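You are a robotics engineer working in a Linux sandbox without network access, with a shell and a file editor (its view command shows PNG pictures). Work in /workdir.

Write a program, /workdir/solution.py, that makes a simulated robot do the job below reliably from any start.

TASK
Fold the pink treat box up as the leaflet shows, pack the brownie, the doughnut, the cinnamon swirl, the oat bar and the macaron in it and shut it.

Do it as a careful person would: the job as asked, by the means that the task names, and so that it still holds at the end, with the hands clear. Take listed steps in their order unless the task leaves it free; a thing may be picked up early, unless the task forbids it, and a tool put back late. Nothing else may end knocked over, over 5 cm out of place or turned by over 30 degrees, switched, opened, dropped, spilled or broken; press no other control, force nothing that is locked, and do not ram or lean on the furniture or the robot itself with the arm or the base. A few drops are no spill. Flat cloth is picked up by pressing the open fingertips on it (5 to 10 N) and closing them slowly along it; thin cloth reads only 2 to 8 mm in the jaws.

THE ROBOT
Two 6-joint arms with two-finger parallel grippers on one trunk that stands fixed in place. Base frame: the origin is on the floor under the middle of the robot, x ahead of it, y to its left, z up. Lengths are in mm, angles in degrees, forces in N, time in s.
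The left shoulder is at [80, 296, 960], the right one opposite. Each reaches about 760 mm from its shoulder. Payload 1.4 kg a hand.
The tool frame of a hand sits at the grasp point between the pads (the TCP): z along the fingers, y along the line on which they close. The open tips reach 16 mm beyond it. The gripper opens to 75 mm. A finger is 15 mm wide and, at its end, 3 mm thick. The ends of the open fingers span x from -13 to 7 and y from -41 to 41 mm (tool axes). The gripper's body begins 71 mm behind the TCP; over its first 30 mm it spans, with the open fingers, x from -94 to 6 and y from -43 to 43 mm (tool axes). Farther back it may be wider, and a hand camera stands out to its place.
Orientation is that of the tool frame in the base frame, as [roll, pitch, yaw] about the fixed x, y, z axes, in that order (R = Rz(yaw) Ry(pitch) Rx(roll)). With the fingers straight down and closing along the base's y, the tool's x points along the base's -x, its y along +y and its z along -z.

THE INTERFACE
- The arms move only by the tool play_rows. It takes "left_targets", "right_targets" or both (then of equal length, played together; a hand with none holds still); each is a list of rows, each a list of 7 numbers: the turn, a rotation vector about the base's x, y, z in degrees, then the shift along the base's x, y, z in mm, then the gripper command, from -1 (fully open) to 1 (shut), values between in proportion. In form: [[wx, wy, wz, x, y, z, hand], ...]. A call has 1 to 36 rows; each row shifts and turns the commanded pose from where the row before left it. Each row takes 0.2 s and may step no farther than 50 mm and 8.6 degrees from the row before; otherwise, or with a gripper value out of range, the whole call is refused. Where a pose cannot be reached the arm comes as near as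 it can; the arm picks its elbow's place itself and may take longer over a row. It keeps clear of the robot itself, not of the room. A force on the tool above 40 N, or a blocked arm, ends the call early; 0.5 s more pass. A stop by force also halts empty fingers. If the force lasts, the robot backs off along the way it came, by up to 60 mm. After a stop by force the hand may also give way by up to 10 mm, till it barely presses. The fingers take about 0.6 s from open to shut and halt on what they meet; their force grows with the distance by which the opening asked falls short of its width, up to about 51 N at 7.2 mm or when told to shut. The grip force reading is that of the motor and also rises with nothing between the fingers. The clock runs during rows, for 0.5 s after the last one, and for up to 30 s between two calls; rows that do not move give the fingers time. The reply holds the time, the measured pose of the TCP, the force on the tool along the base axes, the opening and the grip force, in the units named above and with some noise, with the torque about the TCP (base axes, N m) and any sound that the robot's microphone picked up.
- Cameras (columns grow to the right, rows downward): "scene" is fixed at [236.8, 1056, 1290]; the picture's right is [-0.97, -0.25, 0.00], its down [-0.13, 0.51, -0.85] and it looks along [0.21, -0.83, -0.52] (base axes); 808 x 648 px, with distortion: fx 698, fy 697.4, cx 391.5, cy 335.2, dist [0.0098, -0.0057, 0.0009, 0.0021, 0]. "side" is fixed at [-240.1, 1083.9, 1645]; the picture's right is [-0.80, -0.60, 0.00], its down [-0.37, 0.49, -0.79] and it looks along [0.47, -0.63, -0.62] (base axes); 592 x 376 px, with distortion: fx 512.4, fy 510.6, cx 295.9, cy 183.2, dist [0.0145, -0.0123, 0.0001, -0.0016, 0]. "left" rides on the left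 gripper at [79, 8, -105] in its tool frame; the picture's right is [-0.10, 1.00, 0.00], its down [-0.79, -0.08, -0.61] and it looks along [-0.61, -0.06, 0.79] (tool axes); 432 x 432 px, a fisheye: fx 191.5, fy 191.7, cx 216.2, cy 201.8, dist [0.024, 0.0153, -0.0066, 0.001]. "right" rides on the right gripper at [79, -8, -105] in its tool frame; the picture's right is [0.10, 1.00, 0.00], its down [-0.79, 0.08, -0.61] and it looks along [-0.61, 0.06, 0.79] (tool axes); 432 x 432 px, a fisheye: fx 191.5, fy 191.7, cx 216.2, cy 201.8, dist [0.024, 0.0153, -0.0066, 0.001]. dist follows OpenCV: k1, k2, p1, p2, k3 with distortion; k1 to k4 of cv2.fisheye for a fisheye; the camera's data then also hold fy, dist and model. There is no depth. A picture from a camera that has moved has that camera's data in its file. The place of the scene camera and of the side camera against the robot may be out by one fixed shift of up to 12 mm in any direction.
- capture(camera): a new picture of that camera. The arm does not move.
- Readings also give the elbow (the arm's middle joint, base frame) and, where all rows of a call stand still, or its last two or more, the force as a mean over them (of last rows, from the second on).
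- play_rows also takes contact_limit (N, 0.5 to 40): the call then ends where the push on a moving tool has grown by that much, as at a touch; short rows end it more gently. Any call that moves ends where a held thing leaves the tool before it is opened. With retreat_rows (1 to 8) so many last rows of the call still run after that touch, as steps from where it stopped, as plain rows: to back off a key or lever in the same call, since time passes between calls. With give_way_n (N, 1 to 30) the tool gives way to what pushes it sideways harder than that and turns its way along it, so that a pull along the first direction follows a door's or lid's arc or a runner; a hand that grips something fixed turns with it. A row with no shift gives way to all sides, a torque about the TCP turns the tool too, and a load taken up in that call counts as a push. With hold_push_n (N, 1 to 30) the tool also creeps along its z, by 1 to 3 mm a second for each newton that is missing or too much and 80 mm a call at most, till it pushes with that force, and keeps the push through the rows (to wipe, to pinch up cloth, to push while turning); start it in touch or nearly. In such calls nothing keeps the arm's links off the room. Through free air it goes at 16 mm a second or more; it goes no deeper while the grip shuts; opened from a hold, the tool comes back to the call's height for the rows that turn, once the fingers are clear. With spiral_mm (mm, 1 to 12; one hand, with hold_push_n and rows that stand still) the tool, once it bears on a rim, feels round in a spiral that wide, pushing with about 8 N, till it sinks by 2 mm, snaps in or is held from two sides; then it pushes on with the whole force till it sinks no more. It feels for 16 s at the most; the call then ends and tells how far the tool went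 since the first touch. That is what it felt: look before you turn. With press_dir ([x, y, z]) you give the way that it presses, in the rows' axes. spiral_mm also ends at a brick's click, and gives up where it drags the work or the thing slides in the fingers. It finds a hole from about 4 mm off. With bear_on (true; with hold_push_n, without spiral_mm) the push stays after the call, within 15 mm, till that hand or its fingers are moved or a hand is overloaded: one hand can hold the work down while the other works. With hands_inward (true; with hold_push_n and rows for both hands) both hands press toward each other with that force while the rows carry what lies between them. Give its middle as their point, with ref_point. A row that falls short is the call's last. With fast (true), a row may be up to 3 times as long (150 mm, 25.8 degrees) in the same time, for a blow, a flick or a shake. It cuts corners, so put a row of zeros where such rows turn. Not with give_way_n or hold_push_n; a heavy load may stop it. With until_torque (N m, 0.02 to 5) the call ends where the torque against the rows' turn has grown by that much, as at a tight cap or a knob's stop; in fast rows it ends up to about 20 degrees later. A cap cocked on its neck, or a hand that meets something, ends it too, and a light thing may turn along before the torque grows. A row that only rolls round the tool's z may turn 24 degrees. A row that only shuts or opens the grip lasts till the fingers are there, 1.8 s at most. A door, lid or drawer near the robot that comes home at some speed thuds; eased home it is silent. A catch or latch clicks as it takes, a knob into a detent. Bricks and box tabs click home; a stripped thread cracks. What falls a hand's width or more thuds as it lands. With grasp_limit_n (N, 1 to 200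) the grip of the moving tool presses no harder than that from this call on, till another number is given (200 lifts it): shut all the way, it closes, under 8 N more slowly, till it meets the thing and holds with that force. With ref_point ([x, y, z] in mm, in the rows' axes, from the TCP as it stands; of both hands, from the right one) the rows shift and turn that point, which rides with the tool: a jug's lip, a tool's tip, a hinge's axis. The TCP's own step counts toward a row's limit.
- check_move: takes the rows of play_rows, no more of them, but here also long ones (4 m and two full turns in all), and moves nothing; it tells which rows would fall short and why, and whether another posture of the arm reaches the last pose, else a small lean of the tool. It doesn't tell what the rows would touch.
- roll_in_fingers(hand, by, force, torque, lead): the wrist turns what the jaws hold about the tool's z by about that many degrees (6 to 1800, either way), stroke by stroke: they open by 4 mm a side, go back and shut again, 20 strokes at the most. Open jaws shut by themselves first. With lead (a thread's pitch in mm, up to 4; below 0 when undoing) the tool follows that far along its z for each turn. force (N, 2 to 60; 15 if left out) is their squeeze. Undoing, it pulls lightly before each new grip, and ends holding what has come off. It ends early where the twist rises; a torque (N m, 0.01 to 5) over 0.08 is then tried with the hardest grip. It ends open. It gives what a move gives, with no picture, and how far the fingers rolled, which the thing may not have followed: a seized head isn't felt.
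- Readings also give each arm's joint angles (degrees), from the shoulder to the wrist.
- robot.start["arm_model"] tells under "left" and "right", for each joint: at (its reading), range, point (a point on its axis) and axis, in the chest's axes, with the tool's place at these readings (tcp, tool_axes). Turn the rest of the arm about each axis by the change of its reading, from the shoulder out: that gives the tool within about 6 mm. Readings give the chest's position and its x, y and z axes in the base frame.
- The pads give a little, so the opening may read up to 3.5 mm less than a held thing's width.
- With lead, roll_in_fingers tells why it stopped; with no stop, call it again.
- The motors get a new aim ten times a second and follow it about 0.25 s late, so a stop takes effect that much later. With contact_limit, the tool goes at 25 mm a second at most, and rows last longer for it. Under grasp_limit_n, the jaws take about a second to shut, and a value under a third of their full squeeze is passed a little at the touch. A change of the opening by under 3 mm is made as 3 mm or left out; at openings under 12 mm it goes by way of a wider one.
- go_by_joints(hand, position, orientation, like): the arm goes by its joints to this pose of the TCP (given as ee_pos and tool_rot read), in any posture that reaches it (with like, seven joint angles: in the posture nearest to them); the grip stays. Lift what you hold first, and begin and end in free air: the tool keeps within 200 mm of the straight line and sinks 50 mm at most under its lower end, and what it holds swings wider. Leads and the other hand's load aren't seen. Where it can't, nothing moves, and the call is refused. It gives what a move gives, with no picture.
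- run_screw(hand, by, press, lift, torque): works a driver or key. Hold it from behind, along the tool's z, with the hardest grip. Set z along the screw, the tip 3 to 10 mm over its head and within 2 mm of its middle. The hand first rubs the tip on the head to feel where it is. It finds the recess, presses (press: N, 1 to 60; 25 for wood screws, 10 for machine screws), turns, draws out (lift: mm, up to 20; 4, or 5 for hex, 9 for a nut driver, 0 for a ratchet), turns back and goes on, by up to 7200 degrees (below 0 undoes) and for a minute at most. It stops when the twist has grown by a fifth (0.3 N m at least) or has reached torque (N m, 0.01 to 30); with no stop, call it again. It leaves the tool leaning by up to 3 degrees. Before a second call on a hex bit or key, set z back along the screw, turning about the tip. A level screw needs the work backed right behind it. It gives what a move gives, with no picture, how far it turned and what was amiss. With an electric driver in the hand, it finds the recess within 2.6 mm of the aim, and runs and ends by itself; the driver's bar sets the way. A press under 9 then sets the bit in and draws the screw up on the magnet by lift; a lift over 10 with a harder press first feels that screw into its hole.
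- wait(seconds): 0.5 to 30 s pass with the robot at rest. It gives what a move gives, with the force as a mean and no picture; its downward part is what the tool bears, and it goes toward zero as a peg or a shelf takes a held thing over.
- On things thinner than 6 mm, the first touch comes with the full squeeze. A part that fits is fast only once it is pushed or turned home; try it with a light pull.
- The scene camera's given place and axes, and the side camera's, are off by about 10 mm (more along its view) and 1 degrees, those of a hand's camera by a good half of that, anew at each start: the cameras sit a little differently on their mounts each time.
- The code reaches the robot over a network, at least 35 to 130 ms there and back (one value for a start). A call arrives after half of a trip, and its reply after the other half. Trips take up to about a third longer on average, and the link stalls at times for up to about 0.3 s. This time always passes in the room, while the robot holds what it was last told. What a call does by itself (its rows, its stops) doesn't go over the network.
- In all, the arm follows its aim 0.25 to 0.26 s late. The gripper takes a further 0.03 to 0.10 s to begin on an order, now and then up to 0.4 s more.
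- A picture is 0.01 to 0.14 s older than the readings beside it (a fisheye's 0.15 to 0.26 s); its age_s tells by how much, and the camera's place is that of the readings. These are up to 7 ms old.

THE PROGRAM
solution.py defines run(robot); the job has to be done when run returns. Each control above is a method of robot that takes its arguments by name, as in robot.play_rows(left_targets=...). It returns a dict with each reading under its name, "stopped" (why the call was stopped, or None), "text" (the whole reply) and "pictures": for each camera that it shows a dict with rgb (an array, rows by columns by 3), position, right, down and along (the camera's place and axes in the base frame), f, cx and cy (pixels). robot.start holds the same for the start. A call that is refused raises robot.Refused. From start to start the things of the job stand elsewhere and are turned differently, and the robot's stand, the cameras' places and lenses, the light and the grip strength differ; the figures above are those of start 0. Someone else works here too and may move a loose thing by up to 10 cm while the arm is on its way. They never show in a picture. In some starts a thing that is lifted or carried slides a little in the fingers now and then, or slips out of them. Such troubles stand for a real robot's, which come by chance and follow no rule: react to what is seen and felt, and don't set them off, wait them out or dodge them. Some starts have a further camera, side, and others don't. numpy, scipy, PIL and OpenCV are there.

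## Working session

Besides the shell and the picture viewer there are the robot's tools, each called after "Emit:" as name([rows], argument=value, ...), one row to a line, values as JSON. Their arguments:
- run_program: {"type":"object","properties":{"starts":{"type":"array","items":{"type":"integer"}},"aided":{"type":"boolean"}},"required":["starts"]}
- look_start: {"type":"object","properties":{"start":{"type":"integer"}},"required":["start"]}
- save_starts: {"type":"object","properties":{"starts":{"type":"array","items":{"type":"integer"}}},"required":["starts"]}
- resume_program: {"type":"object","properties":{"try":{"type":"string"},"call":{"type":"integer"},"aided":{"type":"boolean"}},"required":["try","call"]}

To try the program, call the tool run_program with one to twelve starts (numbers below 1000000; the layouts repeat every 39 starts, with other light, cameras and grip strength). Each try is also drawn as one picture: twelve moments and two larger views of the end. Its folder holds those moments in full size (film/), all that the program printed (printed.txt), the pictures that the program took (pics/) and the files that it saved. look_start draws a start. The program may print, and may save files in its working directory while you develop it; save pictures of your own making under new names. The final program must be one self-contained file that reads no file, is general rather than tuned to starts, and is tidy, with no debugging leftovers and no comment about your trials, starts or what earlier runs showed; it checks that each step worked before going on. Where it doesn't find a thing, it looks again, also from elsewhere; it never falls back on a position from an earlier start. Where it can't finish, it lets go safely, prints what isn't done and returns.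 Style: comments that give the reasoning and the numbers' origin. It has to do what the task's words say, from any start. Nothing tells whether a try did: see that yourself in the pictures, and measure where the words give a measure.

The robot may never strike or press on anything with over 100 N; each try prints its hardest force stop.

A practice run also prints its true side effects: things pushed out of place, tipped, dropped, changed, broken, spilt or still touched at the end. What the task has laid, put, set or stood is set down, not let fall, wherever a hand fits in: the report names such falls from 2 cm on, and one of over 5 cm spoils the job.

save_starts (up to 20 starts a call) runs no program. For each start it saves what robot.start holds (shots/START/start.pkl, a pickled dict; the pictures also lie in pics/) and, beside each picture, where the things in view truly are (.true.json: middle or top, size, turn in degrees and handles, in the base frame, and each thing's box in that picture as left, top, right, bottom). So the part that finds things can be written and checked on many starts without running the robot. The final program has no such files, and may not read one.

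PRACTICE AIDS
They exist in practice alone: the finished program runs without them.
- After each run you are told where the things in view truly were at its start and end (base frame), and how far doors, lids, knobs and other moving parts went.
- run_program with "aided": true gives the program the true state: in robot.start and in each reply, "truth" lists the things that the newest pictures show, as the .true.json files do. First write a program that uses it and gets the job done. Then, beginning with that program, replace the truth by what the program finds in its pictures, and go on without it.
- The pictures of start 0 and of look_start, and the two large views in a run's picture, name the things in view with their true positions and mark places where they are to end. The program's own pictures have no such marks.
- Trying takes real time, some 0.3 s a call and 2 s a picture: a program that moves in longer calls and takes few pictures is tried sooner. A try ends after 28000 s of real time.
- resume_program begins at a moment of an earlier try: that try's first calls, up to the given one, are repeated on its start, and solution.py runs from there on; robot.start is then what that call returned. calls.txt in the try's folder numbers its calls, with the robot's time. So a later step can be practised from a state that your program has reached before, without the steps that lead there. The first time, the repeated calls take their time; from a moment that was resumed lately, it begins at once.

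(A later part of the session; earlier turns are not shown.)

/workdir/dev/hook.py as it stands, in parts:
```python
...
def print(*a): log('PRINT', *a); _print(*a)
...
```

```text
truly, parts that move: pink treat box left front ear turns from 90 (shut) to 0 (open) degrees: -0 at the start, -0.7 to 149.9 on the way, 89.6 at the end; pink treat box left side turns from 90 (shut) to 0 (open) degrees: 0 at the start, 0 to 134.7 on the way, 89.5 at the end; pink treat box left back ear turns from 90 (shut) to 0 (open) degrees: 0 at the start, -0.7 to 154.6 on the way, 89.6 at the end; pink treat box front wall turns from 90 (shut) to 0 (open) degrees: -0 at the start, -0.1 to 90.7 on the way, 89.5 at the end; pink treat box wall top turns from 90 (shut) to 0 (open) degrees: -0 at the start, -0 to 93.4 on the way, 88.9 at the end; pink treat box inner wall turns from 90 (shut) to 0 (open) degrees: -0 at the start, -0 to 124.7 on the way, 90.3 at the end; pink treat box back wall turns from 90 (shut) to 0 (open) degrees: -0 at the start, -0.9 to 90.5 on the way, 89.9 at the end; pink treat box left lid wing turns from 90 (shut) to 0 (open) degrees: 0 at the start, 0 to 163.2 on the way, 96.5 at the end
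The box is folded, packed and shut.

start 243: the program ran to its end; ended at 1284 s after 785 calls; force stops 0; side effects: none; picture: runs/124_start243/film.png
truly, at the start (base frame, mm): pink treat box middle [522.0, 224.0, 741.0], turned -35.0 degrees; brownie middle [401.0, -80.0, 766.0], turned -85.0 degrees; pink treat box inside top [523.0, 225.0, 743.0], turned -35.0 degrees; doughnut middle [486.0, -79.0, 763.0], turned -89.0 degrees; cinnamon swirl middle [571.0, -78.0, 763.0], turned -49.0 degrees; oat bar middle [426.0, -183.0, 763.0], turned -2.0 degrees; macaron middle [546.0, -181.0, 764.0], turned -89.0 degrees; serving board middle [485.0, -134.0, 746.0], turned -89.0 degrees; pink treat box left front ear middle [361.0, 207.0, 741.0], turned to -0.0 degrees (shut 90.0, open 0.0); pink treat box inner wall middle [428.0, 88.0, 741.0], turned to -0.0 degrees (shut 90.0, open 0.0); pink treat box wall top middle [445.0, 112.0, 741.0], turned to -0.0 degrees (shut 90.0, open 0.0); pink treat box front wall middle [462.0, 136.0, 741.0], turned to -0.0 degrees (shut 90.0, open 0.0); pink treat box left side middle [420.0, 293.0, 741.0], turned to 0.0 degrees (shut 90.0, open 0.0); pink treat box right front ear middle [563.0, 67.0, 741.0], turned to -0.0 degrees (shut 90.0, open 0.0); pink treat box left back ear middle [480.0, 380.0, 741.0], turned to 0.0 degrees (shut 90.0, open 0.0); pink treat box right side middle [623.0, 154.0, 741.0], turned to 0.0 degrees (shut 90.0, open 0.0)
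truly, at the end (base frame, mm): pink treat box middle [406.0, 97.0, 741.0], turned -1.0 degrees; brownie middle [361.0, 78.0, 757.0], turned -1.0 degrees; pink treat box inside top [406.0, 99.0, 743.0], turned -1.0 degrees; doughnut middle [358.0, 139.0, 754.0], turned -88.0 degrees; cinnamon swirl middle [464.0, 134.0, 754.0], turned -35.0 degrees; oat bar middle [443.0, 75.0, 754.0], turned -2.0 degrees; macaron middle [408.0, 136.0, 755.0], turned -16.0 degrees; pink treat box left back ear middle [341.0, 174.0, 768.0], turned to 89.5 degrees (shut 90.0, open 0.0); pink treat box back wall middle [408.0, 177.0, 768.0], turned to 87.8 degrees (shut 90.0, open 0.0); pink treat box right back ear middle [475.0, 171.0, 768.0], turned to 89.5 degrees (shut 90.0, open 0.0); pink treat box left lid wing middle [317.0, 103.0, 771.0], turned to 96.5 degrees (shut 90.0, open 0.0); pink treat box lid middle [407.0, 104.0, 792.0], turned to 94.3 degrees (shut 90.0, open 0.0); serving board middle [485.0, -134.0, 746.0], turned -89.0 degrees; pink treat box left side middle [310.0, 99.0, 768.0], turned to 89.6 degrees (shut 90.0, open 0.0); pink treat box right lid wing middle [495.0, 99.0, 772.0], turned to 100.7 degrees (shut 90.0, open 0.0); pink treat box right side middle [503.0, 95.0, 768.0], turned to 89.6 degrees (shut 90.0, open 0.0)
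truly, parts that move: pink treat box left front ear turns from 90 (shut) to 0 (open) degrees: -0 at the start, -1.9 to 153.3 on the way, 89.6 at the end; pink treat box inner wall turns from 90 (shut) to 0 (open) degrees: -0 at the start, -0 to 125.3 on the way, 91.3 at the end; pink treat box wall top turns from 90 (shut) to 0 (open) degrees: -0 at the start, -0.2 to 93.1 on the way, 88 at the end; pink treat box front wall turns from 90 (shut) to 0 (open) degrees: -0 at the start, -0.1 to 90.7 on the way, 89.5 at the end; pink treat box left side turns from 90 (shut) to 0 (open) degrees: 0 at the start, 0 to 135.9 on the way, 89.6 at the end; pink treat box right front ear turns from 90 (shut) to 0 (open) degrees: -0 at the start, -0.6 to 154.1 on the way, 89.6 at the end; pink treat box left back ear turns from 90 (shut) to 0 (open) degrees: 0 at the start, -2 to 152.5 on the way, 89.5 at the end; pink treat box right side turns from 90 (shut) to 0 (open) degrees: 0 at the start, 0 to 134.7 on the way, 89.6 at the end
The box is folded, packed and shut.

start 244: the program ran to its end; ended at 1243 s after 750 calls; force stops 0; side effects: none; picture: runs/124_start244/film.png
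truly, at the start (base frame, mm): pink treat box middle [435.0, 113.0, 741.0], turned 4.0 degrees; brownie middle [411.0, -189.0, 766.0], turned -87.0 degrees; pink treat box inside top [435.0, 115.0, 743.0], turned 4.0 degrees; doughnut middle [496.0, -190.0, 763.0], turned -91.0 degrees; cinnamon swirl middle [581.0, -192.0, 763.0], turned -51.0 degrees; oat bar middle [432.0, -292.0, 763.0], turned -4.0 degrees; macaron middle [552.0, -295.0, 764.0], turned -91.0 degrees; pink treat box left front ear middle [319.0, 0.0, 741.0], turned to -0.0 degrees (shut 90.0, open 0.0); pink treat box left side middle [312.0, 104.0, 741.0], turned to -0.0 degrees (shut 90.0, open 0.0); pink treat box front wall middle [442.0, 8.0, 741.0], turned to -0.0 degrees (shut 90.0, open 0.0); pink treat box left back ear middle [305.0, 209.0, 741.0], turned to 0.0 degrees (shut 90.0, open 0.0); pink treat box wall top middle [444.0, -22.0, 741.0], turned to -0.0 degrees (shut 90.0, open 0.0); serving board middle [493.0, -245.0, 746.0], turned -91.0 degrees; pink treat box inner wall middle [446.0, -52.0, 741.0], turned to -0.0 degrees (shut 90.0, open 0.0); pink treat box back wall middle [427.0, 219.0, 741.0], turned to -0.0 degrees (shut 90.0, open 0.0); pink treat box left lid wing middle [308.0, 314.0, 741.0], turned to 0.0 degrees (shut 90.0, open 0.0)
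truly, at the end (base frame, mm): pink treat box middle [404.0, 80.0, 741.0], turned -2.0 degrees; brownie middle [360.0, 64.0, 757.0], turned -3.0 degrees; pink treat box inside top [404.0, 81.0, 743.0], turned -2.0 degrees; doughnut middle [357.0, 122.0, 754.0], turned -90.0 degrees; cinnamon swirl middle [465.0, 119.0, 754.0], turned -19.0 degrees; oat bar middle [441.0, 58.0, 754.0], turned -4.0 degrees; macaron middle [404.0, 126.0, 755.0], turned -18.0 degrees; serving board middle [493.0, -246.0, 746.0], turned -91.0 degrees; pink treat box left back ear middle [340.0, 158.0, 768.0], turned to 89.5 degrees (shut 90.0, open 0.0); pink treat box back wall middle [407.0, 160.0, 768.0], turned to 87.7 degrees (shut 90.0, open 0.0); pink treat box right back ear middle [475.0, 153.0, 768.0], turned to 89.5 degrees (shut 90.0, open 0.0); pink treat box lid middle [405.0, 87.0, 793.0], turned to 93.1 degrees (shut 90.0, open 0.0); pink treat box left lid wing middle [314.0, 87.0, 773.0], turned to 93.3 degrees (shut 90.0, open 0.0); pink treat box left side middle [308.0, 83.0, 768.0], turned to 89.5 degrees (shut 90.0, open 0.0); pink treat box right lid wing middle [494.0, 80.0, 773.0], turned to 98.2 degrees (shut 90.0, open 0.0); pink treat box right side middle [501.0, 76.0, 768.0], turned to 89.8 degrees (shut 90.0, open 0.0)
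truly, parts that move: pink treat box left front ear turns from 90 (shut) to 0 (open) degrees: -0 at the start, -0.7 to 154.7 on the way, 89.6 at the end; pink treat box left side turns from 90 (shut) to 0 (open) degrees: -0 at the start, -0 to 134.8 on the way, 89.5 at the end; pink treat box front wall turns from 90 (shut) to 0 (open) degrees: -0 at the start, -0.1 to 90.7 on the way, 89.5 at the end; pink treat box left back ear turns from 90 (shut) to 0 (open) degrees: 0 at the start, -0.7 to 153 on the way, 89.5 at the end; pink treat box wall top turns from 90 (shut) to 0 (open) degrees: -0 at the start, -0 to 93.5 on the way, 89 at the end; pink treat box inner wall turns from 90 (shut) to 0 (open) degrees: -0 at the start, -0 to 124.8 on the way, 90.2 at the end; pink treat box back wall turns from 90 (shut) to 0 (open) degrees: -0 at the start, -0.6 to 90.5 on the way, 87.7 at the end; pink treat box left lid wing turns from 90 (shut) to 0 (open) degrees: 0 at the start, 0 to 157.9 on the way, 93.3 at the end
The box is folded, packed and shut.

start 245: the program ran to its end; ended at 1248 s after 770 calls; force stops 0; side effects: none; picture: runs/124_start245/film.png
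truly, at the start (base frame, mm): pink treat box middle [429.0, 221.0, 741.0], turned -16.0 degrees; brownie middle [323.0, -75.0, 766.0], turned -82.0 degrees; pink treat box inside top [430.0, 223.0, 743.0], turned -16.0 degrees; doughnut middle [408.0, -69.0, 763.0], turned -86.0 degrees; cinnamon swirl middle [493.0, -62.0, 763.0], turned -46.0 degrees; oat bar middle [354.0, -176.0, 763.0], turned 1.0 degrees; macaron middle [474.0, -167.0, 764.0], turned -86.0 degrees; pink treat box left front ear middle [282.0, 155.0, 741.0], turned to -0.0 degrees (shut 90.0, open 0.0); pink treat box wall top middle [391.0, 91.0, 741.0], turned to -0.0 degrees (shut 90.0, open 0.0); pink treat box front wall middle [400.0, 119.0, 741.0], turned to -0.0 degrees (shut 90.0, open 0.0); pink treat box inner wall middle [383.0, 63.0, 741.0], turned to -0.0 degrees (shut 90.0, open 0.0); pink treat box left side middle [311.0, 256.0, 741.0], turned to 0.0 degrees (shut 90.0, open 0.0); serving board middle [410.0, -124.0, 746.0], turned -86.0 degrees; pink treat box right front ear middle [518.0, 86.0, 741.0], turned to -0.0 degrees (shut 90.0, open 0.0); pink treat box left back ear middle [341.0, 356.0, 741.0], turned to 0.0 degrees (shut 90.0, open 0.0); pink treat box right side middle [548.0, 186.0, 741.0], turned to 0.0 degrees (shut 90.0, open 0.0)
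truly, at the end (base frame, mm): pink treat box middle [379.0, 87.0, 741.0], turned -2.0 degrees; brownie middle [335.0, 75.0, 757.0], turned -2.0 degrees; pink treat box inside top [379.0, 89.0, 743.0], turned -2.0 degrees; doughnut middle [332.0, 130.0, 754.0], turned -82.0 degrees; cinnamon swirl middle [437.0, 124.0, 754.0], turned -47.0 degrees; oat bar middle [416.0, 64.0, 754.0], turned -3.0 degrees; macaron middle [382.0, 138.0, 755.0], turned -12.0 degrees; pink treat box left back ear middle [314.0, 166.0, 768.0], turned to 89.6 degrees (shut 90.0, open 0.0); pink treat box back wall middle [382.0, 168.0, 768.0], turned to 87.8 degrees (shut 90.0, open 0.0); serving board middle [410.0, -124.0, 746.0], turned -86.0 degrees; pink treat box right back ear middle [449.0, 161.0, 768.0], turned to 89.5 degrees (shut 90.0, open 0.0); pink treat box lid middle [379.0, 95.0, 792.0], turned to 94.0 degrees (shut 90.0, open 0.0); pink treat box left lid wing middle [289.0, 95.0, 772.0], turned to 94.7 degrees (shut 90.0, open 0.0); pink treat box left side middle [282.0, 91.0, 768.0], turned to 89.6 degrees (shut 90.0, open 0.0); pink treat box right lid wing middle [469.0, 89.0, 772.0], turned to 97.0 degrees (shut 90.0, open 0.0); pink treat box right side middle [476.0, 84.0, 768.0], turned to 89.7 degrees (shut 90.0, open 0.0)
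truly, parts that move: pink treat box left front ear turns from 90 (shut) to 0 (open) degrees: -0 at the start, -0.7 to 151.7 on the way, 89.6 at the end; pink treat box wall top turns from 90 (shut) to 0 (open) degrees: -0 at the start, -0.2 to 91.2 on the way, 87.8 at the end; pink treat box front wall turns from 90 (shut) to 0 (open) degrees: -0 at the start, -0.1 to 90.7 on the way, 89.5 at the end; pink treat box inner wall turns from 90 (shut) to 0 (open) degrees: -0 at the start, -0 to 126.1 on the way, 91.4 at the end; pink treat box left side turns from 90 (shut) to 0 (open) degrees: 0 at the start, 0 to 134.6 on the way, 89.6 at the end; pink treat box right front ear turns from 90 (shut) to 0 (open) degrees: -0 at the start, -0.3 to 153.9 on the way, 89.6 at the end; pink treat box left back ear turns from 90 (shut) to 0 (open) degrees: 0 at the start, -0.7 to 154.2 on the way, 89.6 at the end; pink treat box right side turns from 90 (shut) to 0 (open) degrees: 0 at the start, 0 to 134.2 on the way, 89.7 at the end
The box is folded, packed and shut.

start 246: the program ran to its end; ended at 847 s after 527 calls; force stops 0; side effects: none; picture: runs/124_start246/film.png
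truly, at the start (base frame, mm): pink treat box middle [364.0, 143.0, 741.0], turned 14.0 degrees; brownie middle [449.0, -267.0, 766.0], turned 91.0 degrees; pink treat box inside top [364.0, 145.0, 743.0], turned 14.0 degrees; doughnut middle [364.0, -263.0, 763.0], turned 87.0 degrees; cinnamon swirl middle [279.0, -258.0, 763.0], turned 127.0 degrees; oat bar middle [431.0, -163.0, 763.0], turned 174.0 degrees; macaron middle [312.0, -157.0, 764.0], turned 87.0 degrees; serving board middle [369.0, -208.0, 746.0], turned 87.0 degrees; pink treat box left front ear middle [270.0, 12.0, 741.0], turned to -0.0 degrees (shut 90.0, open 0.0); pink treat box left side middle [245.0, 114.0, 741.0], turned to 0.0 degrees (shut 90.0, open 0.0); pink treat box front wall middle [390.0, 41.0, 741.0], turned to -0.0 degrees (shut 90.0, open 0.0); pink treat box wall top middle [397.0, 12.0, 741.0], turned to -0.0 degrees (shut 90.0, open 0.0); pink treat box inner wall middle [404.0, -17.0, 741.0], turned to -0.0 degrees (shut 90.0, open 0.0); pink treat box left back ear middle [220.0, 216.0, 741.0], turned to 0.0 degrees (shut 90.0, open 0.0); pink treat box back wall middle [339.0, 246.0, 741.0], turned to -0.0 degrees (shut 90.0, open 0.0); pink treat box right front ear middle [509.0, 71.0, 741.0], turned to -0.0 degrees (shut 90.0, open 0.0)
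truly, at the end (base frame, mm): pink treat box middle [498.0, 459.0, 742.0], turned 126.0 degrees; brownie middle [449.0, -267.0, 766.0], turned 91.0 degrees; pink treat box inside top [496.0, 458.0, 743.0], turned 126.0 degrees; doughnut middle [364.0, -263.0, 763.0], turned 87.0 degrees; cinnamon swirl middle [279.0, -258.0, 763.0], turned 127.0 degrees; oat bar middle [431.0, -163.0, 763.0], turned 174.0 degrees; macaron middle [312.0, -157.0, 764.0], turned 87.0 degrees; pink treat box right back ear middle [389.0, 464.0, 768.0], turned to 72.0 degrees (shut 90.0, open 0.0); pink treat box right lid wing middle [264.0, 423.0, 752.0], turned to 31.5 degrees (shut 90.0, open 0.0); pink treat box lid middle [331.0, 337.0, 741.0], turned to 0.0 degrees (shut 90.0, open 0.0); pink treat box back wall middle [412.0, 396.0, 742.0], turned to -0.0 degrees (shut 90.0, open 0.0); pink treat box right side middle [440.0, 537.0, 768.0], turned to 89.3 degrees (shut 90.0, open 0.0); pink treat box lid flap middle [260.0, 284.0, 758.0], turned to 47.2 degrees (shut 90.0, open 0.0); pink treat box left back ear middle [476.0, 359.0, 768.0], turned to 88.7 degrees (shut 90.0, open 0.0); serving board middle [369.0, -208.0, 746.0], turned 87.0 degrees; pink treat box wall top middle [559.0, 504.0, 794.0], turned to 91.6 degrees (shut 90.0, open 0.0)
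truly, parts that move: pink treat box left front ear turns from 90 (shut) to 0 (open) degrees: -0 at the start, -0.5 to 152.5 on the way, 89.6 at the end; pink treat box left side turns from 90 (shut) to 0 (open) degrees: 0 at the start, 0 to 134.6 on the way, 89.6 at the end; pink treat box front wall turns from 90 (shut) to 0 (open) degrees: -0 at the start, -0.1 to 91 on the way, 89.5 at the end; pink treat box wall top turns from 90 (shut) to 0 (open) degrees: -0 at the start, -0.1 to 93.4 on the way, 91.6 at the end; pink treat box inner wall turns from 90 (shut) to 0 (open) degrees: -0 at the start, -0.1 to 124.4 on the way, 87.7 at the end; pink treat box left back ear turns from 90 (shut) to 0 (open) degrees: 0 at the start, -0.5 to 154.2 on the way, 88.7 at the end; pink treat box back wall turns from 90 (shut) to 0 (open) degrees: -0 at the start, -0.4 to 2.1 on the way, -0 at the end; pink treat box right front ear turns from 90 (shut) to 0 (open) degrees: -0 at the start, -1.1 to 151.8 on the way, 89.6 at the end
fold the lid's right wing: the right wing is not between the fingers
fold the lid's right wing: the box is out of reach
fold the lid's right wing: the box does not look as it should
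fold the lid's right wing: the box does not look as it should
Not done: fold the lid's right wing, fold the lid's left wing, raise the back wall, pack treat 1 of 5, pack treat 2 of 5, pack treat 3 of 5, pack treat 4 of 5, pack treat 5 of 5, shut the lid

start 247: the program ran to its end; ended at 1251 s after 755 calls; force stops 0; side effects: none; picture: runs/124_start247/film.png
truly, at the start (base frame, mm): pink treat box middle [366.0, 211.0, 741.0], turned -17.0 degrees; brownie middle [250.0, -27.0, 766.0], turned -92.0 degrees; pink treat box inside top [366.0, 213.0, 743.0], turned -17.0 degrees; doughnut middle [334.0, -36.0, 763.0], turned -96.0 degrees; cinnamon swirl middle [419.0, -45.0, 763.0], turned -56.0 degrees; oat bar middle [262.0, -132.0, 763.0], turned -9.0 degrees; macaron middle [382.0, -145.0, 764.0], turned -96.0 degrees; serving board middle [327.0, -91.0, 746.0], turned -96.0 degrees; pink treat box inner wall middle [318.0, 53.0, 741.0], turned to -0.0 degrees (shut 90.0, open 0.0); pink treat box wall top middle [327.0, 82.0, 741.0], turned to -0.0 degrees (shut 90.0, open 0.0); pink treat box front wall middle [335.0, 110.0, 741.0], turned to -0.0 degrees (shut 90.0, open 0.0); pink treat box left side middle [248.0, 247.0, 741.0], turned to 0.0 degrees (shut 90.0, open 0.0); pink treat box back wall middle [396.0, 313.0, 741.0], turned to -0.0 degrees (shut 90.0, open 0.0); pink treat box left front ear middle [218.0, 146.0, 741.0], turned to -0.0 degrees (shut 90.0, open 0.0); pink treat box right front ear middle [453.0, 76.0, 741.0], turned to -0.0 degrees (shut 90.0, open 0.0); pink treat box right side middle [484.0, 176.0, 741.0], turned to 0.0 degrees (shut 90.0, open 0.0)
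truly, at the end (base frame, mm): pink treat box middle [398.0, 83.0, 741.0], turned -3.0 degrees; brownie middle [353.0, 69.0, 757.0], turned -93.0 degrees; pink treat box inside top [398.0, 85.0, 743.0], turned -3.0 degrees; doughnut middle [350.0, 127.0, 754.0], turned -93.0 degrees; cinnamon swirl middle [457.0, 122.0, 754.0], turned -43.0 degrees; oat bar middle [437.0, 62.0, 754.0], turned -3.0 degrees; macaron middle [400.0, 129.0, 755.0], turned -25.0 degrees; pink treat box left back ear middle [335.0, 163.0, 768.0], turned to 89.6 degrees (shut 90.0, open 0.0); pink treat box back wall middle [402.0, 163.0, 768.0], turned to 89.2 degrees (shut 90.0, open 0.0); pink treat box right back ear middle [469.0, 155.0, 768.0], turned to 89.6 degrees (shut 90.0, open 0.0); serving board middle [327.0, -91.0, 746.0], turned -96.0 degrees; pink treat box lid middle [398.0, 89.0, 792.0], turned to 93.1 degrees (shut 90.0, open 0.0); pink treat box left lid wing middle [309.0, 91.0, 771.0], turned to 97.0 degrees (shut 90.0, open 0.0); pink treat box left side middle [301.0, 88.0, 768.0], turned to 89.5 degrees (shut 90.0, open 0.0); box leaflet middle [705.0, 292.0, 873.0], turned -94.0 degrees; pink treat box right lid wing middle [487.0, 82.0, 771.0], turned to 98.9 degrees (shut 90.0, open 0.0)
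truly, parts that move: pink treat box inner wall turns from 90 (shut) to 0 (open) degrees: -0 at the start, -0 to 125.4 on the way, 90.6 at the end; pink treat box wall top turns from 90 (shut) to 0 (open) degrees: -0 at the start, -0.1 to 94 on the way, 88.6 at the end; pink treat box front wall turns from 90 (shut) to 0 (open) degrees: -0 at the start, -0.1 to 90.7 on the way, 89.5 at the end; pink treat box left side turns from 90 (shut) to 0 (open) degrees: 0 at the start, 0 to 134.5 on the way, 89.5 at the end; pink treat box back wall turns from 90 (shut) to 0 (open) degrees: -0 at the start, -0.3 to 90.5 on the way, 89.2 at the end; pink treat box left front ear turns from 90 (shut) to 0 (open) degrees: -0 at the start, -0.4 to 149 on the way, 89.6 at the end; pink treat box right front ear turns from 90 (shut) to 0 (open) degrees: -0 at the start, -1.4 to 154.1 on the way, 89.6 at the end; pink treat box right side turns from 90 (shut) to 0 (open) degrees: 0 at the start, 0 to 135.4 on the way, 89.6 at the end
The box is folded, packed and shut.

start 248: the program ran to its end; ended at 1257 s after 769 calls; force stops 2, the hardest at 40 N; side effects: none; picture: runs/124_start248/film.png
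truly, at the start (base frame, mm): pink treat box middle [338.0, 264.0, 741.0], turned -8.0 degrees; brownie middle [413.0, -172.0, 766.0], turned 81.0 degrees; pink treat box inside top [338.0, 265.0, 743.0], turned -8.0 degrees; doughnut middle [331.0, -152.0, 763.0], turned 77.0 degrees; cinnamon swirl middle [248.0, -132.0, 763.0], turned 117.0 degrees; oat bar middle [414.0, -66.0, 763.0], turned 164.0 degrees; macaron middle [298.0, -38.0, 764.0], turned 77.0 degrees; serving board middle [345.0, -99.0, 746.0], turned 77.0 degrees; pink treat box wall top middle [319.0, 129.0, 741.0], turned to -0.0 degrees (shut 90.0, open 0.0); pink treat box front wall middle [323.0, 159.0, 741.0], turned to -0.0 degrees (shut 90.0, open 0.0); pink treat box inner wall middle [315.0, 100.0, 741.0], turned to -0.0 degrees (shut 90.0, open 0.0); pink treat box left front ear middle [201.0, 177.0, 741.0], turned to -0.0 degrees (shut 90.0, open 0.0); pink treat box right front ear middle [445.0, 143.0, 741.0], turned to -0.0 degrees (shut 90.0, open 0.0); pink treat box left side middle [216.0, 281.0, 741.0], turned to 0.0 degrees (shut 90.0, open 0.0); pink treat box right side middle [460.0, 247.0, 741.0], turned to 0.0 degrees (shut 90.0, open 0.0); pink treat box back wall middle [352.0, 368.0, 741.0], turned to -0.0 degrees (shut 90.0, open 0.0)
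truly, at the end (base frame, mm): pink treat box middle [397.0, 130.0, 741.0], turned 1.0 degrees; brownie middle [352.0, 110.0, 757.0], turned 92.0 degrees; pink treat box inside top [397.0, 132.0, 743.0], turned 1.0 degrees; doughnut middle [342.0, 171.0, 754.0], turned 65.0 degrees; cinnamon swirl middle [439.0, 175.0, 754.0], turned 148.0 degrees; oat bar middle [428.0, 112.0, 754.0], turned -179.0 degrees; macaron middle [392.0, 178.0, 755.0], turned -43.0 degrees; pink treat box left back ear middle [328.0, 205.0, 768.0], turned to 89.5 degrees (shut 90.0, open 0.0); pink treat box back wall middle [396.0, 211.0, 768.0], turned to 87.7 degrees (shut 90.0, open 0.0); pink treat box right back ear middle [463.0, 208.0, 768.0], turned to 89.6 degrees (shut 90.0, open 0.0); pink treat box lid middle [397.0, 137.0, 793.0], turned to 93.2 degrees (shut 90.0, open 0.0); pink treat box left lid wing middle [308.0, 133.0, 773.0], turned to 96.8 degrees (shut 90.0, open 0.0); serving board middle [345.0, -99.0, 746.0], turned 77.0 degrees; pink treat box left side middle [301.0, 128.0, 768.0], turned to 89.4 degrees (shut 90.0, open 0.0); pink treat box right lid wing middle [486.0, 136.0, 773.0], turned to 100.0 degrees (shut 90.0, open 0.0); pink treat box right side middle [494.0, 133.0, 768.0], turned to 89.4 degrees (shut 90.0, open 0.0)
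truly, parts that move: pink treat box wall top turns from 90 (shut) to 0 (open) degrees: -0 at the start, -0.1 to 89.6 on the way, 88.1 at the end; pink treat box front wall turns from 90 (shut) to 0 (open) degrees: -0 at the start, -0.1 to 90.6 on the way, 89.5 at the end; pink treat box inner wall turns from 90 (shut) to 0 (open) degrees: -0 at the start, -0 to 123.2 on the way, 91.1 at the end; pink treat box left front ear turns from 90 (shut) to 0 (open) degrees: -0 at the start, -0.7 to 154 on the way, 89.6 at the end; pink treat box right front ear turns from 90 (shut) to 0 (open) degrees: -0 at the start, -0.7 to 153.7 on the way, 89.6 at the end; pink treat box left side turns from 90 (shut) to 0 (open) degrees: 0 at the start, 0 to 134.7 on the way, 89.4 at the end; pink treat box right side turns from 90 (shut) to 0 (open) degrees: 0 at the start, 0 to 134.8 on the way, 89.4 at the end; pink treat box back wall turns from 90 (shut) to 0 (open) degrees: -0 at the start, -0.3 to 90.4 on the way, 87.7 at the end
The box is folded, packed and shut.

start 249: the program ran to its end; ended at 1289 s after 770 calls; force stops 0; side effects: none; picture: runs/124_start249/film.png
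truly, at the start (base frame, mm): pink treat box middle [401.0, 345.0, 741.0], turned 36.0 degrees; brownie middle [370.0, -119.0, 766.0], turned 13.0 degrees; pink treat box inside top [400.0, 346.0, 743.0], turned 36.0 degrees; doughnut middle [357.0, -35.0, 763.0], turned 9.0 degrees; cinnamon swirl middle [343.0, 49.0, 763.0], turned 49.0 degrees; oat bar middle [468.0, -80.0, 763.0], turned 96.0 degrees; macaron middle [449.0, 39.0, 764.0], turned 9.0 degrees; pink treat box left side middle [302.0, 272.0, 741.0], turned to 0.0 degrees (shut 90.0, open 0.0); pink treat box left front ear middle [364.0, 187.0, 741.0], turned to -0.0 degrees (shut 90.0, open 0.0); pink treat box left back ear middle [240.0, 356.0, 741.0], turned to 0.0 degrees (shut 90.0, open 0.0); pink treat box front wall middle [464.0, 260.0, 741.0], turned to -0.0 degrees (shut 90.0, open 0.0); pink treat box wall top middle [482.0, 235.0, 741.0], turned to -0.0 degrees (shut 90.0, open 0.0); pink treat box back wall middle [338.0, 430.0, 741.0], turned to -0.0 degrees (shut 90.0, open 0.0); pink treat box inner wall middle [499.0, 212.0, 741.0], turned to -0.0 degrees (shut 90.0, open 0.0); pink treat box left lid wing middle [186.0, 447.0, 741.0], turned to 0.0 degrees (shut 90.0, open 0.0); pink treat box right side middle [500.0, 418.0, 741.0], turned to -0.0 degrees (shut 90.0, open 0.0)
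truly, at the end (base frame, mm): pink treat box middle [385.0, 194.0, 741.0], turned 0.0 degrees; brownie middle [338.0, 186.0, 757.0], turned 0.0 degrees; pink treat box inside top [385.0, 195.0, 743.0], turned 0.0 degrees; doughnut middle [334.0, 241.0, 754.0], turned 40.0 degrees; oat bar middle [407.0, 175.0, 754.0], turned 179.0 degrees; pink treat box left back ear middle [317.0, 269.0, 768.0], turned to 89.5 degrees (shut 90.0, open 0.0); pink treat box back wall middle [384.0, 274.0, 768.0], turned to 87.7 degrees (shut 90.0, open 0.0); pink treat box lid middle [385.0, 201.0, 794.0], turned to 93.0 degrees (shut 90.0, open 0.0); pink treat box left lid wing middle [295.0, 197.0, 773.0], turned to 94.9 degrees (shut 90.0, open 0.0); pink treat box left side middle [288.0, 193.0, 768.0], turned to 89.5 degrees (shut 90.0, open 0.0); pink treat box right side middle [481.0, 194.0, 768.0], turned to 89.7 degrees (shut 90.0, open 0.0); pink treat box wall top middle [385.0, 117.0, 795.0], turned to 88.2 degrees (shut 90.0, open 0.0); pink treat box lid flap middle [385.0, 126.0, 771.0], turned to 86.8 degrees (shut 90.0, open 0.0); pink treat box left front ear middle [318.0, 117.0, 768.0], turned to 89.6 degrees (shut 90.0, open 0.0); pink treat box inner wall middle [385.0, 121.0, 769.0], turned to 91.1 degrees (shut 90.0, open 0.0); pink treat box front wall middle [385.0, 114.0, 768.0], turned to 89.5 degrees (shut 90.0, open 0.0)
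truly, parts that move: pink treat box left side turns from 90 (shut) to 0 (open) degrees: 0 at the start, 0 to 135 on the way, 89.5 at the end; pink treat box left front ear turns from 90 (shut) to 0 (open) degrees: -0 at the start, -1.1 to 154.5 on the way, 89.6 at the end; pink treat box left back ear turns from 90 (shut) to 0 (open) degrees: 0 at the start, -1.1 to 154.9 on the way, 89.5 at the end; pink treat box front wall turns from 90 (shut) to 0 (open) degrees: -0 at the start, -0.1 to 91 on the way, 89.5 at the end; pink treat box wall top turns from 90 (shut) to 0 (open) degrees: -0 at the start, -0.1 to 93.3 on the way, 88.2 at the end; pink treat box back wall turns from 90 (shut) to 0 (open) degrees: -0 at the start, -0.7 to 90.5 on the way, 87.7 at the end; pink treat box inner wall turns from 90 (shut) to 0 (open) degrees: -0 at the start, -0 to 125.8 on the way, 91.1 at the end; pink treat box left lid wing turns from 90 (shut) to 0 (open) degrees: 0 at the start, 0 to 160.9 on the way, 94.9 at the end
shut the lid: the box does not look as it should
The box is folded, packed and shut.

start 251: the program ran to its end; ended at 1261 s after 755 calls; force stops 0; side effects: none; picture: runs/124_start251/film.png
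truly, at the start (base frame, mm): pink treat box middle [428.0, 274.0, 741.0], turned -22.0 degrees; brownie middle [621.0, -5.0, 766.0], turned 132.0 degrees; pink treat box inside top [429.0, 275.0, 743.0], turned -22.0 degrees; doughnut middle [555.0, -57.0, 763.0], turned 128.0 degrees; cinnamon swirl middle [487.0, -110.0, 763.0], turned 168.0 degrees; oat bar middle [539.0, 62.0, 763.0], turned -145.0 degrees; macaron middle [445.0, -12.0, 764.0], turned 128.0 degrees; pink treat box left front ear middle [275.0, 222.0, 741.0], turned to -0.0 degrees (shut 90.0, open 0.0); pink treat box front wall middle [389.0, 175.0, 741.0], turned to -0.0 degrees (shut 90.0, open 0.0); pink treat box wall top middle [378.0, 148.0, 741.0], turned to -0.0 degrees (shut 90.0, open 0.0); pink treat box left side middle [314.0, 319.0, 741.0], turned to 0.0 degrees (shut 90.0, open 0.0); pink treat box inner wall middle [367.0, 120.0, 741.0], turned to -0.0 degrees (shut 90.0, open 0.0); pink treat box left back ear middle [353.0, 417.0, 741.0], turned to 0.0 degrees (shut 90.0, open 0.0); pink treat box right front ear middle [503.0, 130.0, 741.0], turned to -0.0 degrees (shut 90.0, open 0.0); pink treat box back wall middle [467.0, 372.0, 741.0], turned to -0.0 degrees (shut 90.0, open 0.0); pink treat box right side middle [543.0, 228.0, 741.0], turned to 0.0 degrees (shut 90.0, open 0.0)
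truly, at the end (base frame, mm): pink treat box middle [360.0, 111.0, 741.0], turned -6.0 degrees; brownie middle [315.0, 98.0, 757.0], turned 174.0 degrees; pink treat box inside top [360.0, 112.0, 743.0], turned -6.0 degrees; doughnut middle [304.0, 155.0, 754.0], turned -81.0 degrees; cinnamon swirl middle [420.0, 142.0, 754.0], turned 166.0 degrees; oat bar middle [396.0, 83.0, 754.0], turned 173.0 degrees; macaron middle [363.0, 159.0, 755.0], turned -158.0 degrees; pink treat box left back ear middle [300.0, 193.0, 768.0], turned to 89.5 degrees (shut 90.0, open 0.0); pink treat box back wall middle [368.0, 191.0, 768.0], turned to 87.7 degrees (shut 90.0, open 0.0); pink treat box right back ear middle [434.0, 180.0, 768.0], turned to 89.5 degrees (shut 90.0, open 0.0); pink treat box lid middle [360.0, 118.0, 794.0], turned to 93.0 degrees (shut 90.0, open 0.0); pink treat box left lid wing middle [271.0, 124.0, 773.0], turned to 97.0 degrees (shut 90.0, open 0.0); pink treat box left side middle [263.0, 120.0, 768.0], turned to 89.4 degrees (shut 90.0, open 0.0); pink treat box right lid wing middle [448.0, 106.0, 773.0], turned to 99.5 degrees (shut 90.0, open 0.0); pink treat box right side middle [456.0, 101.0, 768.0], turned to 89.9 degrees (shut 90.0, open 0.0); pink treat box wall top middle [352.0, 35.0, 795.0], turned to 88.7 degrees (shut 90.0, open 0.0)
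truly, parts that move: pink treat box left front ear turns from 90 (shut) to 0 (open) degrees: -0 at the start, -1.1 to 154.7 on the way, 89.6 at the end; pink treat box front wall turns from 90 (shut) to 0 (open) degrees: -0 at the start, -0.1 to 90.7 on the way, 89.5 at the end; pink treat box wall top turns from 90 (shut) to 0 (open) degrees: -0 at the start, -0.1 to 92.8 on the way, 88.7 at the end; pink treat box left side turns from 90 (shut) to 0 (open) degrees: 0 at the start, 0 to 135.1 on the way, 89.4 at the end; pink treat box inner wall turns from 90 (shut) to 0 (open) degrees: -0 at the start, -0 to 126.1 on the way, 90.6 at the end; pink treat box left back ear turns from 90 (shut) to 0 (open) degrees: 0 at the start, -1.1 to 151.6 on the way, 89.5 at the end; pink treat box right front ear turns from 90 (shut) to 0 (open) degrees: -0 at the start, -1 to 153.6 on the way, 89.6 at the end; pink treat box back wall turns from 90 (shut) to 0 (open) degrees: -0 at the start, -1.2 to 90.5 on the way, 87.7 at the end
The box is folded, packed and shut.

start 252: the program ran to its end; ended at 1413 s after 845 calls; force stops 0; side effects: none; picture: runs/124_start252/film.png
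truly, at the start (base frame, mm): pink treat box middle [505.0, 288.0, 741.0], turned 33.0 degrees; brownie middle [454.0, 19.0, 766.0], turned -87.0 degrees; pink treat box inside top [504.0, 289.0, 743.0], turned 33.0 degrees; doughnut middle [539.0, 17.0, 763.0], turned -91.0 degrees; cinnamon swirl middle [624.0, 15.0, 763.0], turned -51.0 degrees; oat bar middle [475.0, -84.0, 763.0], turned -4.0 degrees; macaron middle [595.0, -87.0, 764.0], turned -91.0 degrees; pink treat box left side middle [403.0, 220.0, 741.0], turned to 0.0 degrees (shut 90.0, open 0.0); pink treat box left back ear middle [345.0, 308.0, 741.0], turned to 0.0 degrees (shut 90.0, open 0.0); pink treat box left front ear middle [461.0, 132.0, 741.0], turned to -0.0 degrees (shut 90.0, open 0.0); pink treat box left lid wing middle [296.0, 401.0, 741.0], turned to 0.0 degrees (shut 90.0, open 0.0); pink treat box back wall middle [447.0, 376.0, 741.0], turned to -0.0 degrees (shut 90.0, open 0.0); pink treat box front wall middle [564.0, 200.0, 741.0], turned to -0.0 degrees (shut 90.0, open 0.0); pink treat box wall top middle [580.0, 175.0, 741.0], turned to -0.0 degrees (shut 90.0, open 0.0); pink treat box lid middle [392.0, 460.0, 741.0], turned to -0.0 degrees (shut 90.0, open 0.0); pink treat box inner wall middle [596.0, 150.0, 741.0], turned to -0.0 degrees (shut 90.0, open 0.0)
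truly, at the end (base frame, mm): pink treat box middle [411.0, 146.0, 741.0], turned -1.0 degrees; brownie middle [365.0, 129.0, 757.0], turned 179.0 degrees; pink treat box inside top [411.0, 148.0, 743.0], turned -1.0 degrees; doughnut middle [355.0, 184.0, 754.0], turned -165.0 degrees; cinnamon swirl middle [467.0, 185.0, 754.0], turned 159.0 degrees; oat bar middle [444.0, 126.0, 754.0], turned -1.0 degrees; macaron middle [412.0, 192.0, 755.0], turned 119.0 degrees; pink treat box left back ear middle [346.0, 224.0, 768.0], turned to 89.5 degrees (shut 90.0, open 0.0); pink treat box back wall middle [413.0, 226.0, 768.0], turned to 87.7 degrees (shut 90.0, open 0.0); pink treat box right back ear middle [480.0, 221.0, 768.0], turned to 89.5 degrees (shut 90.0, open 0.0); pink treat box left lid wing middle [321.0, 152.0, 774.0], turned to 95.3 degrees (shut 90.0, open 0.0); pink treat box lid middle [411.0, 153.0, 794.0], turned to 92.6 degrees (shut 90.0, open 0.0); pink treat box left side middle [315.0, 148.0, 768.0], turned to 89.4 degrees (shut 90.0, open 0.0); pink treat box right lid wing middle [500.0, 148.0, 774.0], turned to 99.3 degrees (shut 90.0, open 0.0); pink treat box right side middle [508.0, 144.0, 768.0], turned to 89.5 degrees (shut 90.0, open 0.0); pink treat box wall top middle [410.0, 70.0, 795.0], turned to 88.3 degrees (shut 90.0, open 0.0)
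truly, parts that move: pink treat box left side turns from 90 (shut) to 0 (open) degrees: 0 at the start, 0 to 134.5 on the way, 89.4 at the end; pink treat box left back ear turns from 90 (shut) to 0 (open) degrees: 0 at the start, -1.7 to 154.2 on the way, 89.5 at the end; pink treat box left front ear turns from 90 (shut) to 0 (open) degrees: -0 at the start, -0.4 to 153.3 on the way, 89.6 at the end; pink treat box left lid wing turns from 90 (shut) to 0 (open) degrees: 0 at the start, 0 to 161.2 on the way, 95.3 at the end; pink treat box back wall turns from 90 (shut) to 0 (open) degrees: -0 at the start, -0.8 to 90.5 on the way, 87.7 at the end; pink treat box front wall turns from 90 (shut) to 0 (open) degrees: -0 at the start, -0.1 to 90.8 on the way, 89.5 at the end; pink treat box wall top turns from 90 (shut) to 0 (open) degrees: -0 at the start, -0 to 92.7 on the way, 88.3 at the end; pink treat box lid turns from 90 (shut) to 0 (open) degrees: -0 at the start, -0.4 to 92.6 on the way, 92.6 at the end
The box is folded, packed and shut.
```

View /workdir/runs/124_start246/film.png

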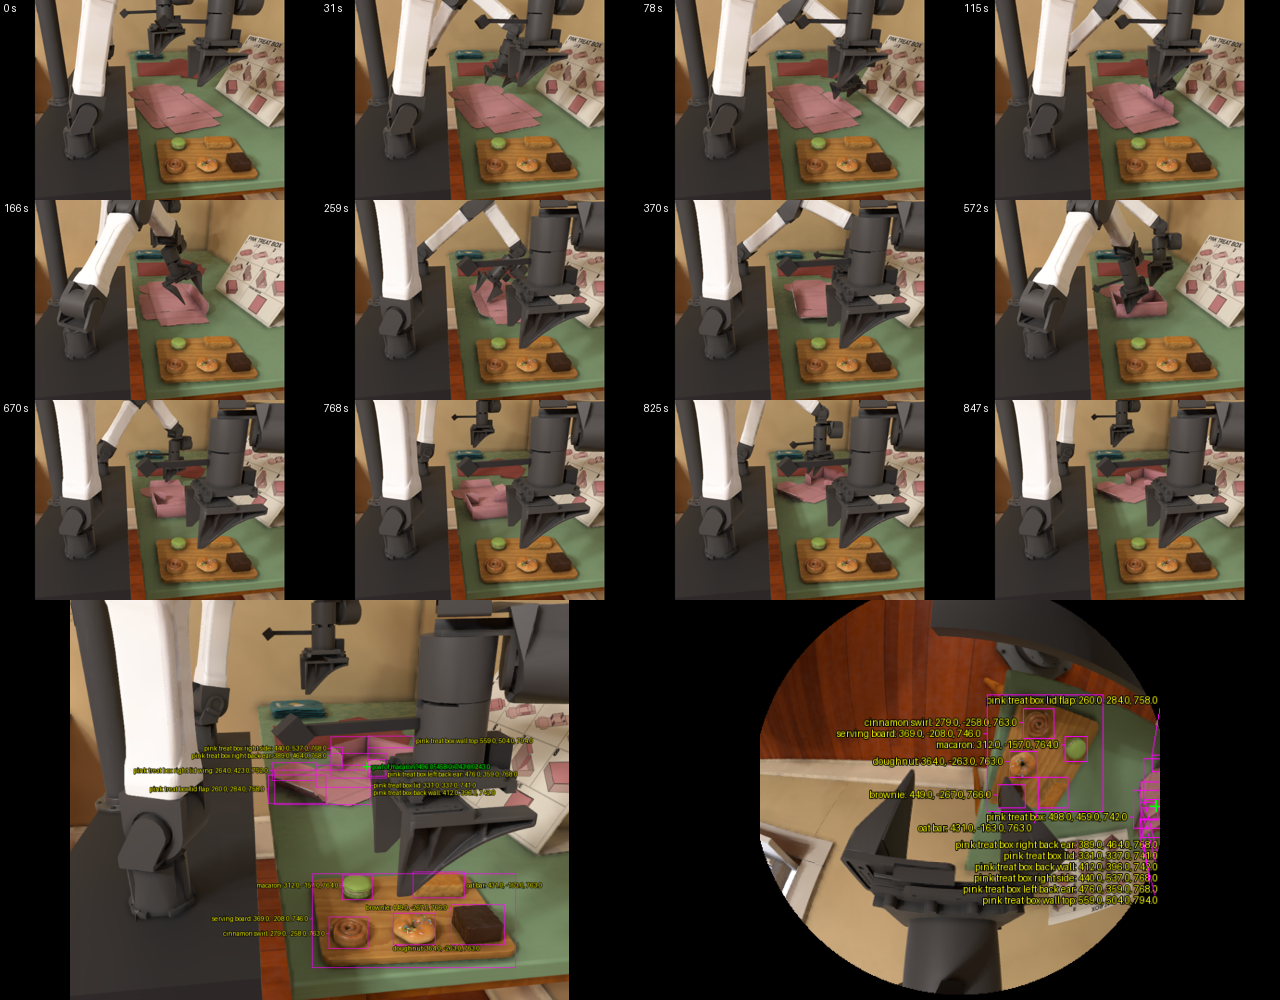

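```bash
cd /workdir && cmp solution.py solution_v8_final.py && echo same
python3 - <<'E'
def show(s,a,b):
    L=[l.split() for l in open(f'/workdir/runs/124_start{s}/calls.txt')]
    t0=0; out=[]
    for l in L:
        t=float(l[1]); k={'play_rows':'p','capture':'C','wait':'w','go_by_joints':'G'}.get(l[3],l[3])
        if a<t<b and k!='w': out.append(f"{l[0]}{k}{t-t0:.1f}" if k!='C' else f"C@{t:.0f}")
        t0=t
    print(s,' '.join(out)); print()
show(246,690,850); show(249,1120,1300)
E
ls runs/124_start246/film
```

```text
same
246 C@691 418p1.5 C@694 421p2.3 422p1.2 423p1.5 424p1.0 425p1.6 426p2.3 427p2.1 428p2.8 C@710 431p2.7 C@714 434p1.6 C@716 437p2.3 438p1.3 439p1.4 440p1.1 441p2.0 442p2.8 443p2.5 444p2.4 445p2.9 C@736 448p3.5 C@742 451p1.4 C@744 454p1.0 455p1.1 456p2.7 457p3.3 458p0.8 459p1.3 460G0.8 461p1.3 462p1.8 463p1.5 464G0.8 465p1.5 466p4.3 C@768 C@768 C@768 471p4.5 C@774 474p1.5 C@777 477p3.9 478p0.9 479p3.2 480p1.9 C@788 483p8.0 484p1.5 485G0.8 C@799 C@800 C@800 490p4.0 491G0.8 C@806 C@806 C@806 496p2.1 497p1.2 498p1.9 499p1.2 500p1.5 501p4.7 C@820 C@820 C@820 506p3.6 C@825 C@826 C@826 511p2.2 512p1.2 513p1.5 514p2.3 C@834 C@834 C@834 519p3.4 C@839 C@839 C@840 524p2.1 525p1.2 526p1.5 527p2.3

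249 685p2.1 686p3.4 687p0.8 688p0.7 689p0.8 690p1.6 691p0.8 692p5.2 693p1.0 C@1137 696p2.0 697p2.6 C@1143 700p5.0 C@1149 703p1.3 C@1151 706p1.6 707p5.0 C@1159 710p5.2 C@1165 713p1.1 714p4.0 715p1.5 716p4.8 717p2.0 C@1180 C@1180 C@1180 722p2.1 723p1.8 724p1.8 725p1.2 726p1.7 727p1.6 728p3.5 729p2.0 C@1197 C@1197 C@1197 734p3.1 C@1201 737p1.3 C@1204 740p3.2 741p4.6 C@1213 744p5.2 C@1219 747p1.1 748p3.0 749p5.2 750p2.0 C@1231 753p2.5 C@1235 756p7.7 757p1.2 758p1.1 759p1.8 760p4.6 761p2.2 762p5.6 763p3.9 765p2.6 766p2.8 767p7.0 C@1282 770p7.0

00_0s.png
01_31s.png
02_78s.png
03_115s.png
04_166s.png
05_259s.png
06_370s.png
07_572s.png
08_670s.png
09_768s.png
10_825s.png
11_847s.png
```

```bash
cd /workdir && ls runs/124_start246/pics | tail -32 | tr '\n' ' '; python3 - <<'E'
import re,glob,cv2,numpy as np
d='/workdir/runs/124_start246'
caps=[l for l in open(d+'/calls.txt') if 'capture' in l]
fs=sorted(glob.glob(d+'/pics/*.png'),key=lambda f:int(f.split('/')[-1].split('_')[0])); k=min(len(fs),len(caps)); fs=fs[-k:]; caps=caps[-k:]
T=[float(re.findall(r'([\d.]+) s',l)[0]) for l in caps]
ims=[]
for t,f in zip(T,fs):
    if 730<t<807 and ('left' in f or ('side' in f and t<801)):
        im=cv2.resize(cv2.imread(f),(400,400)); cv2.putText(im,f'{t:.0f} '+f.split('/')[-1],(3,393),0,.5,(0,255,255)); ims.append(im)
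c=4; ims+=[ims[0]*0]*(-len(ims)%c)
cv2.imwrite('/workdir/out/a.png',np.vstack([np.hstack(ims[i:i+c]) for i in range(0,len(ims),c)]))
E
```

```text
540_side.json 540_side.png 544_left.json 544_left.png 545_scene.json 545_scene.png 546_side.json 546_side.png 554_left.json 554_left.png 555_scene.json 555_scene.png 556_side.json 556_side.png 559_left.json 559_left.png 560_scene.json 560_scene.png 561_side.json 561_side.png 567_left.json 567_left.png 568_scene.json 568_scene.png 569_side.json 569_side.png 572_left.json 572_left.png 573_scene.json 573_scene.png 574_side.json 574_side.png 
```

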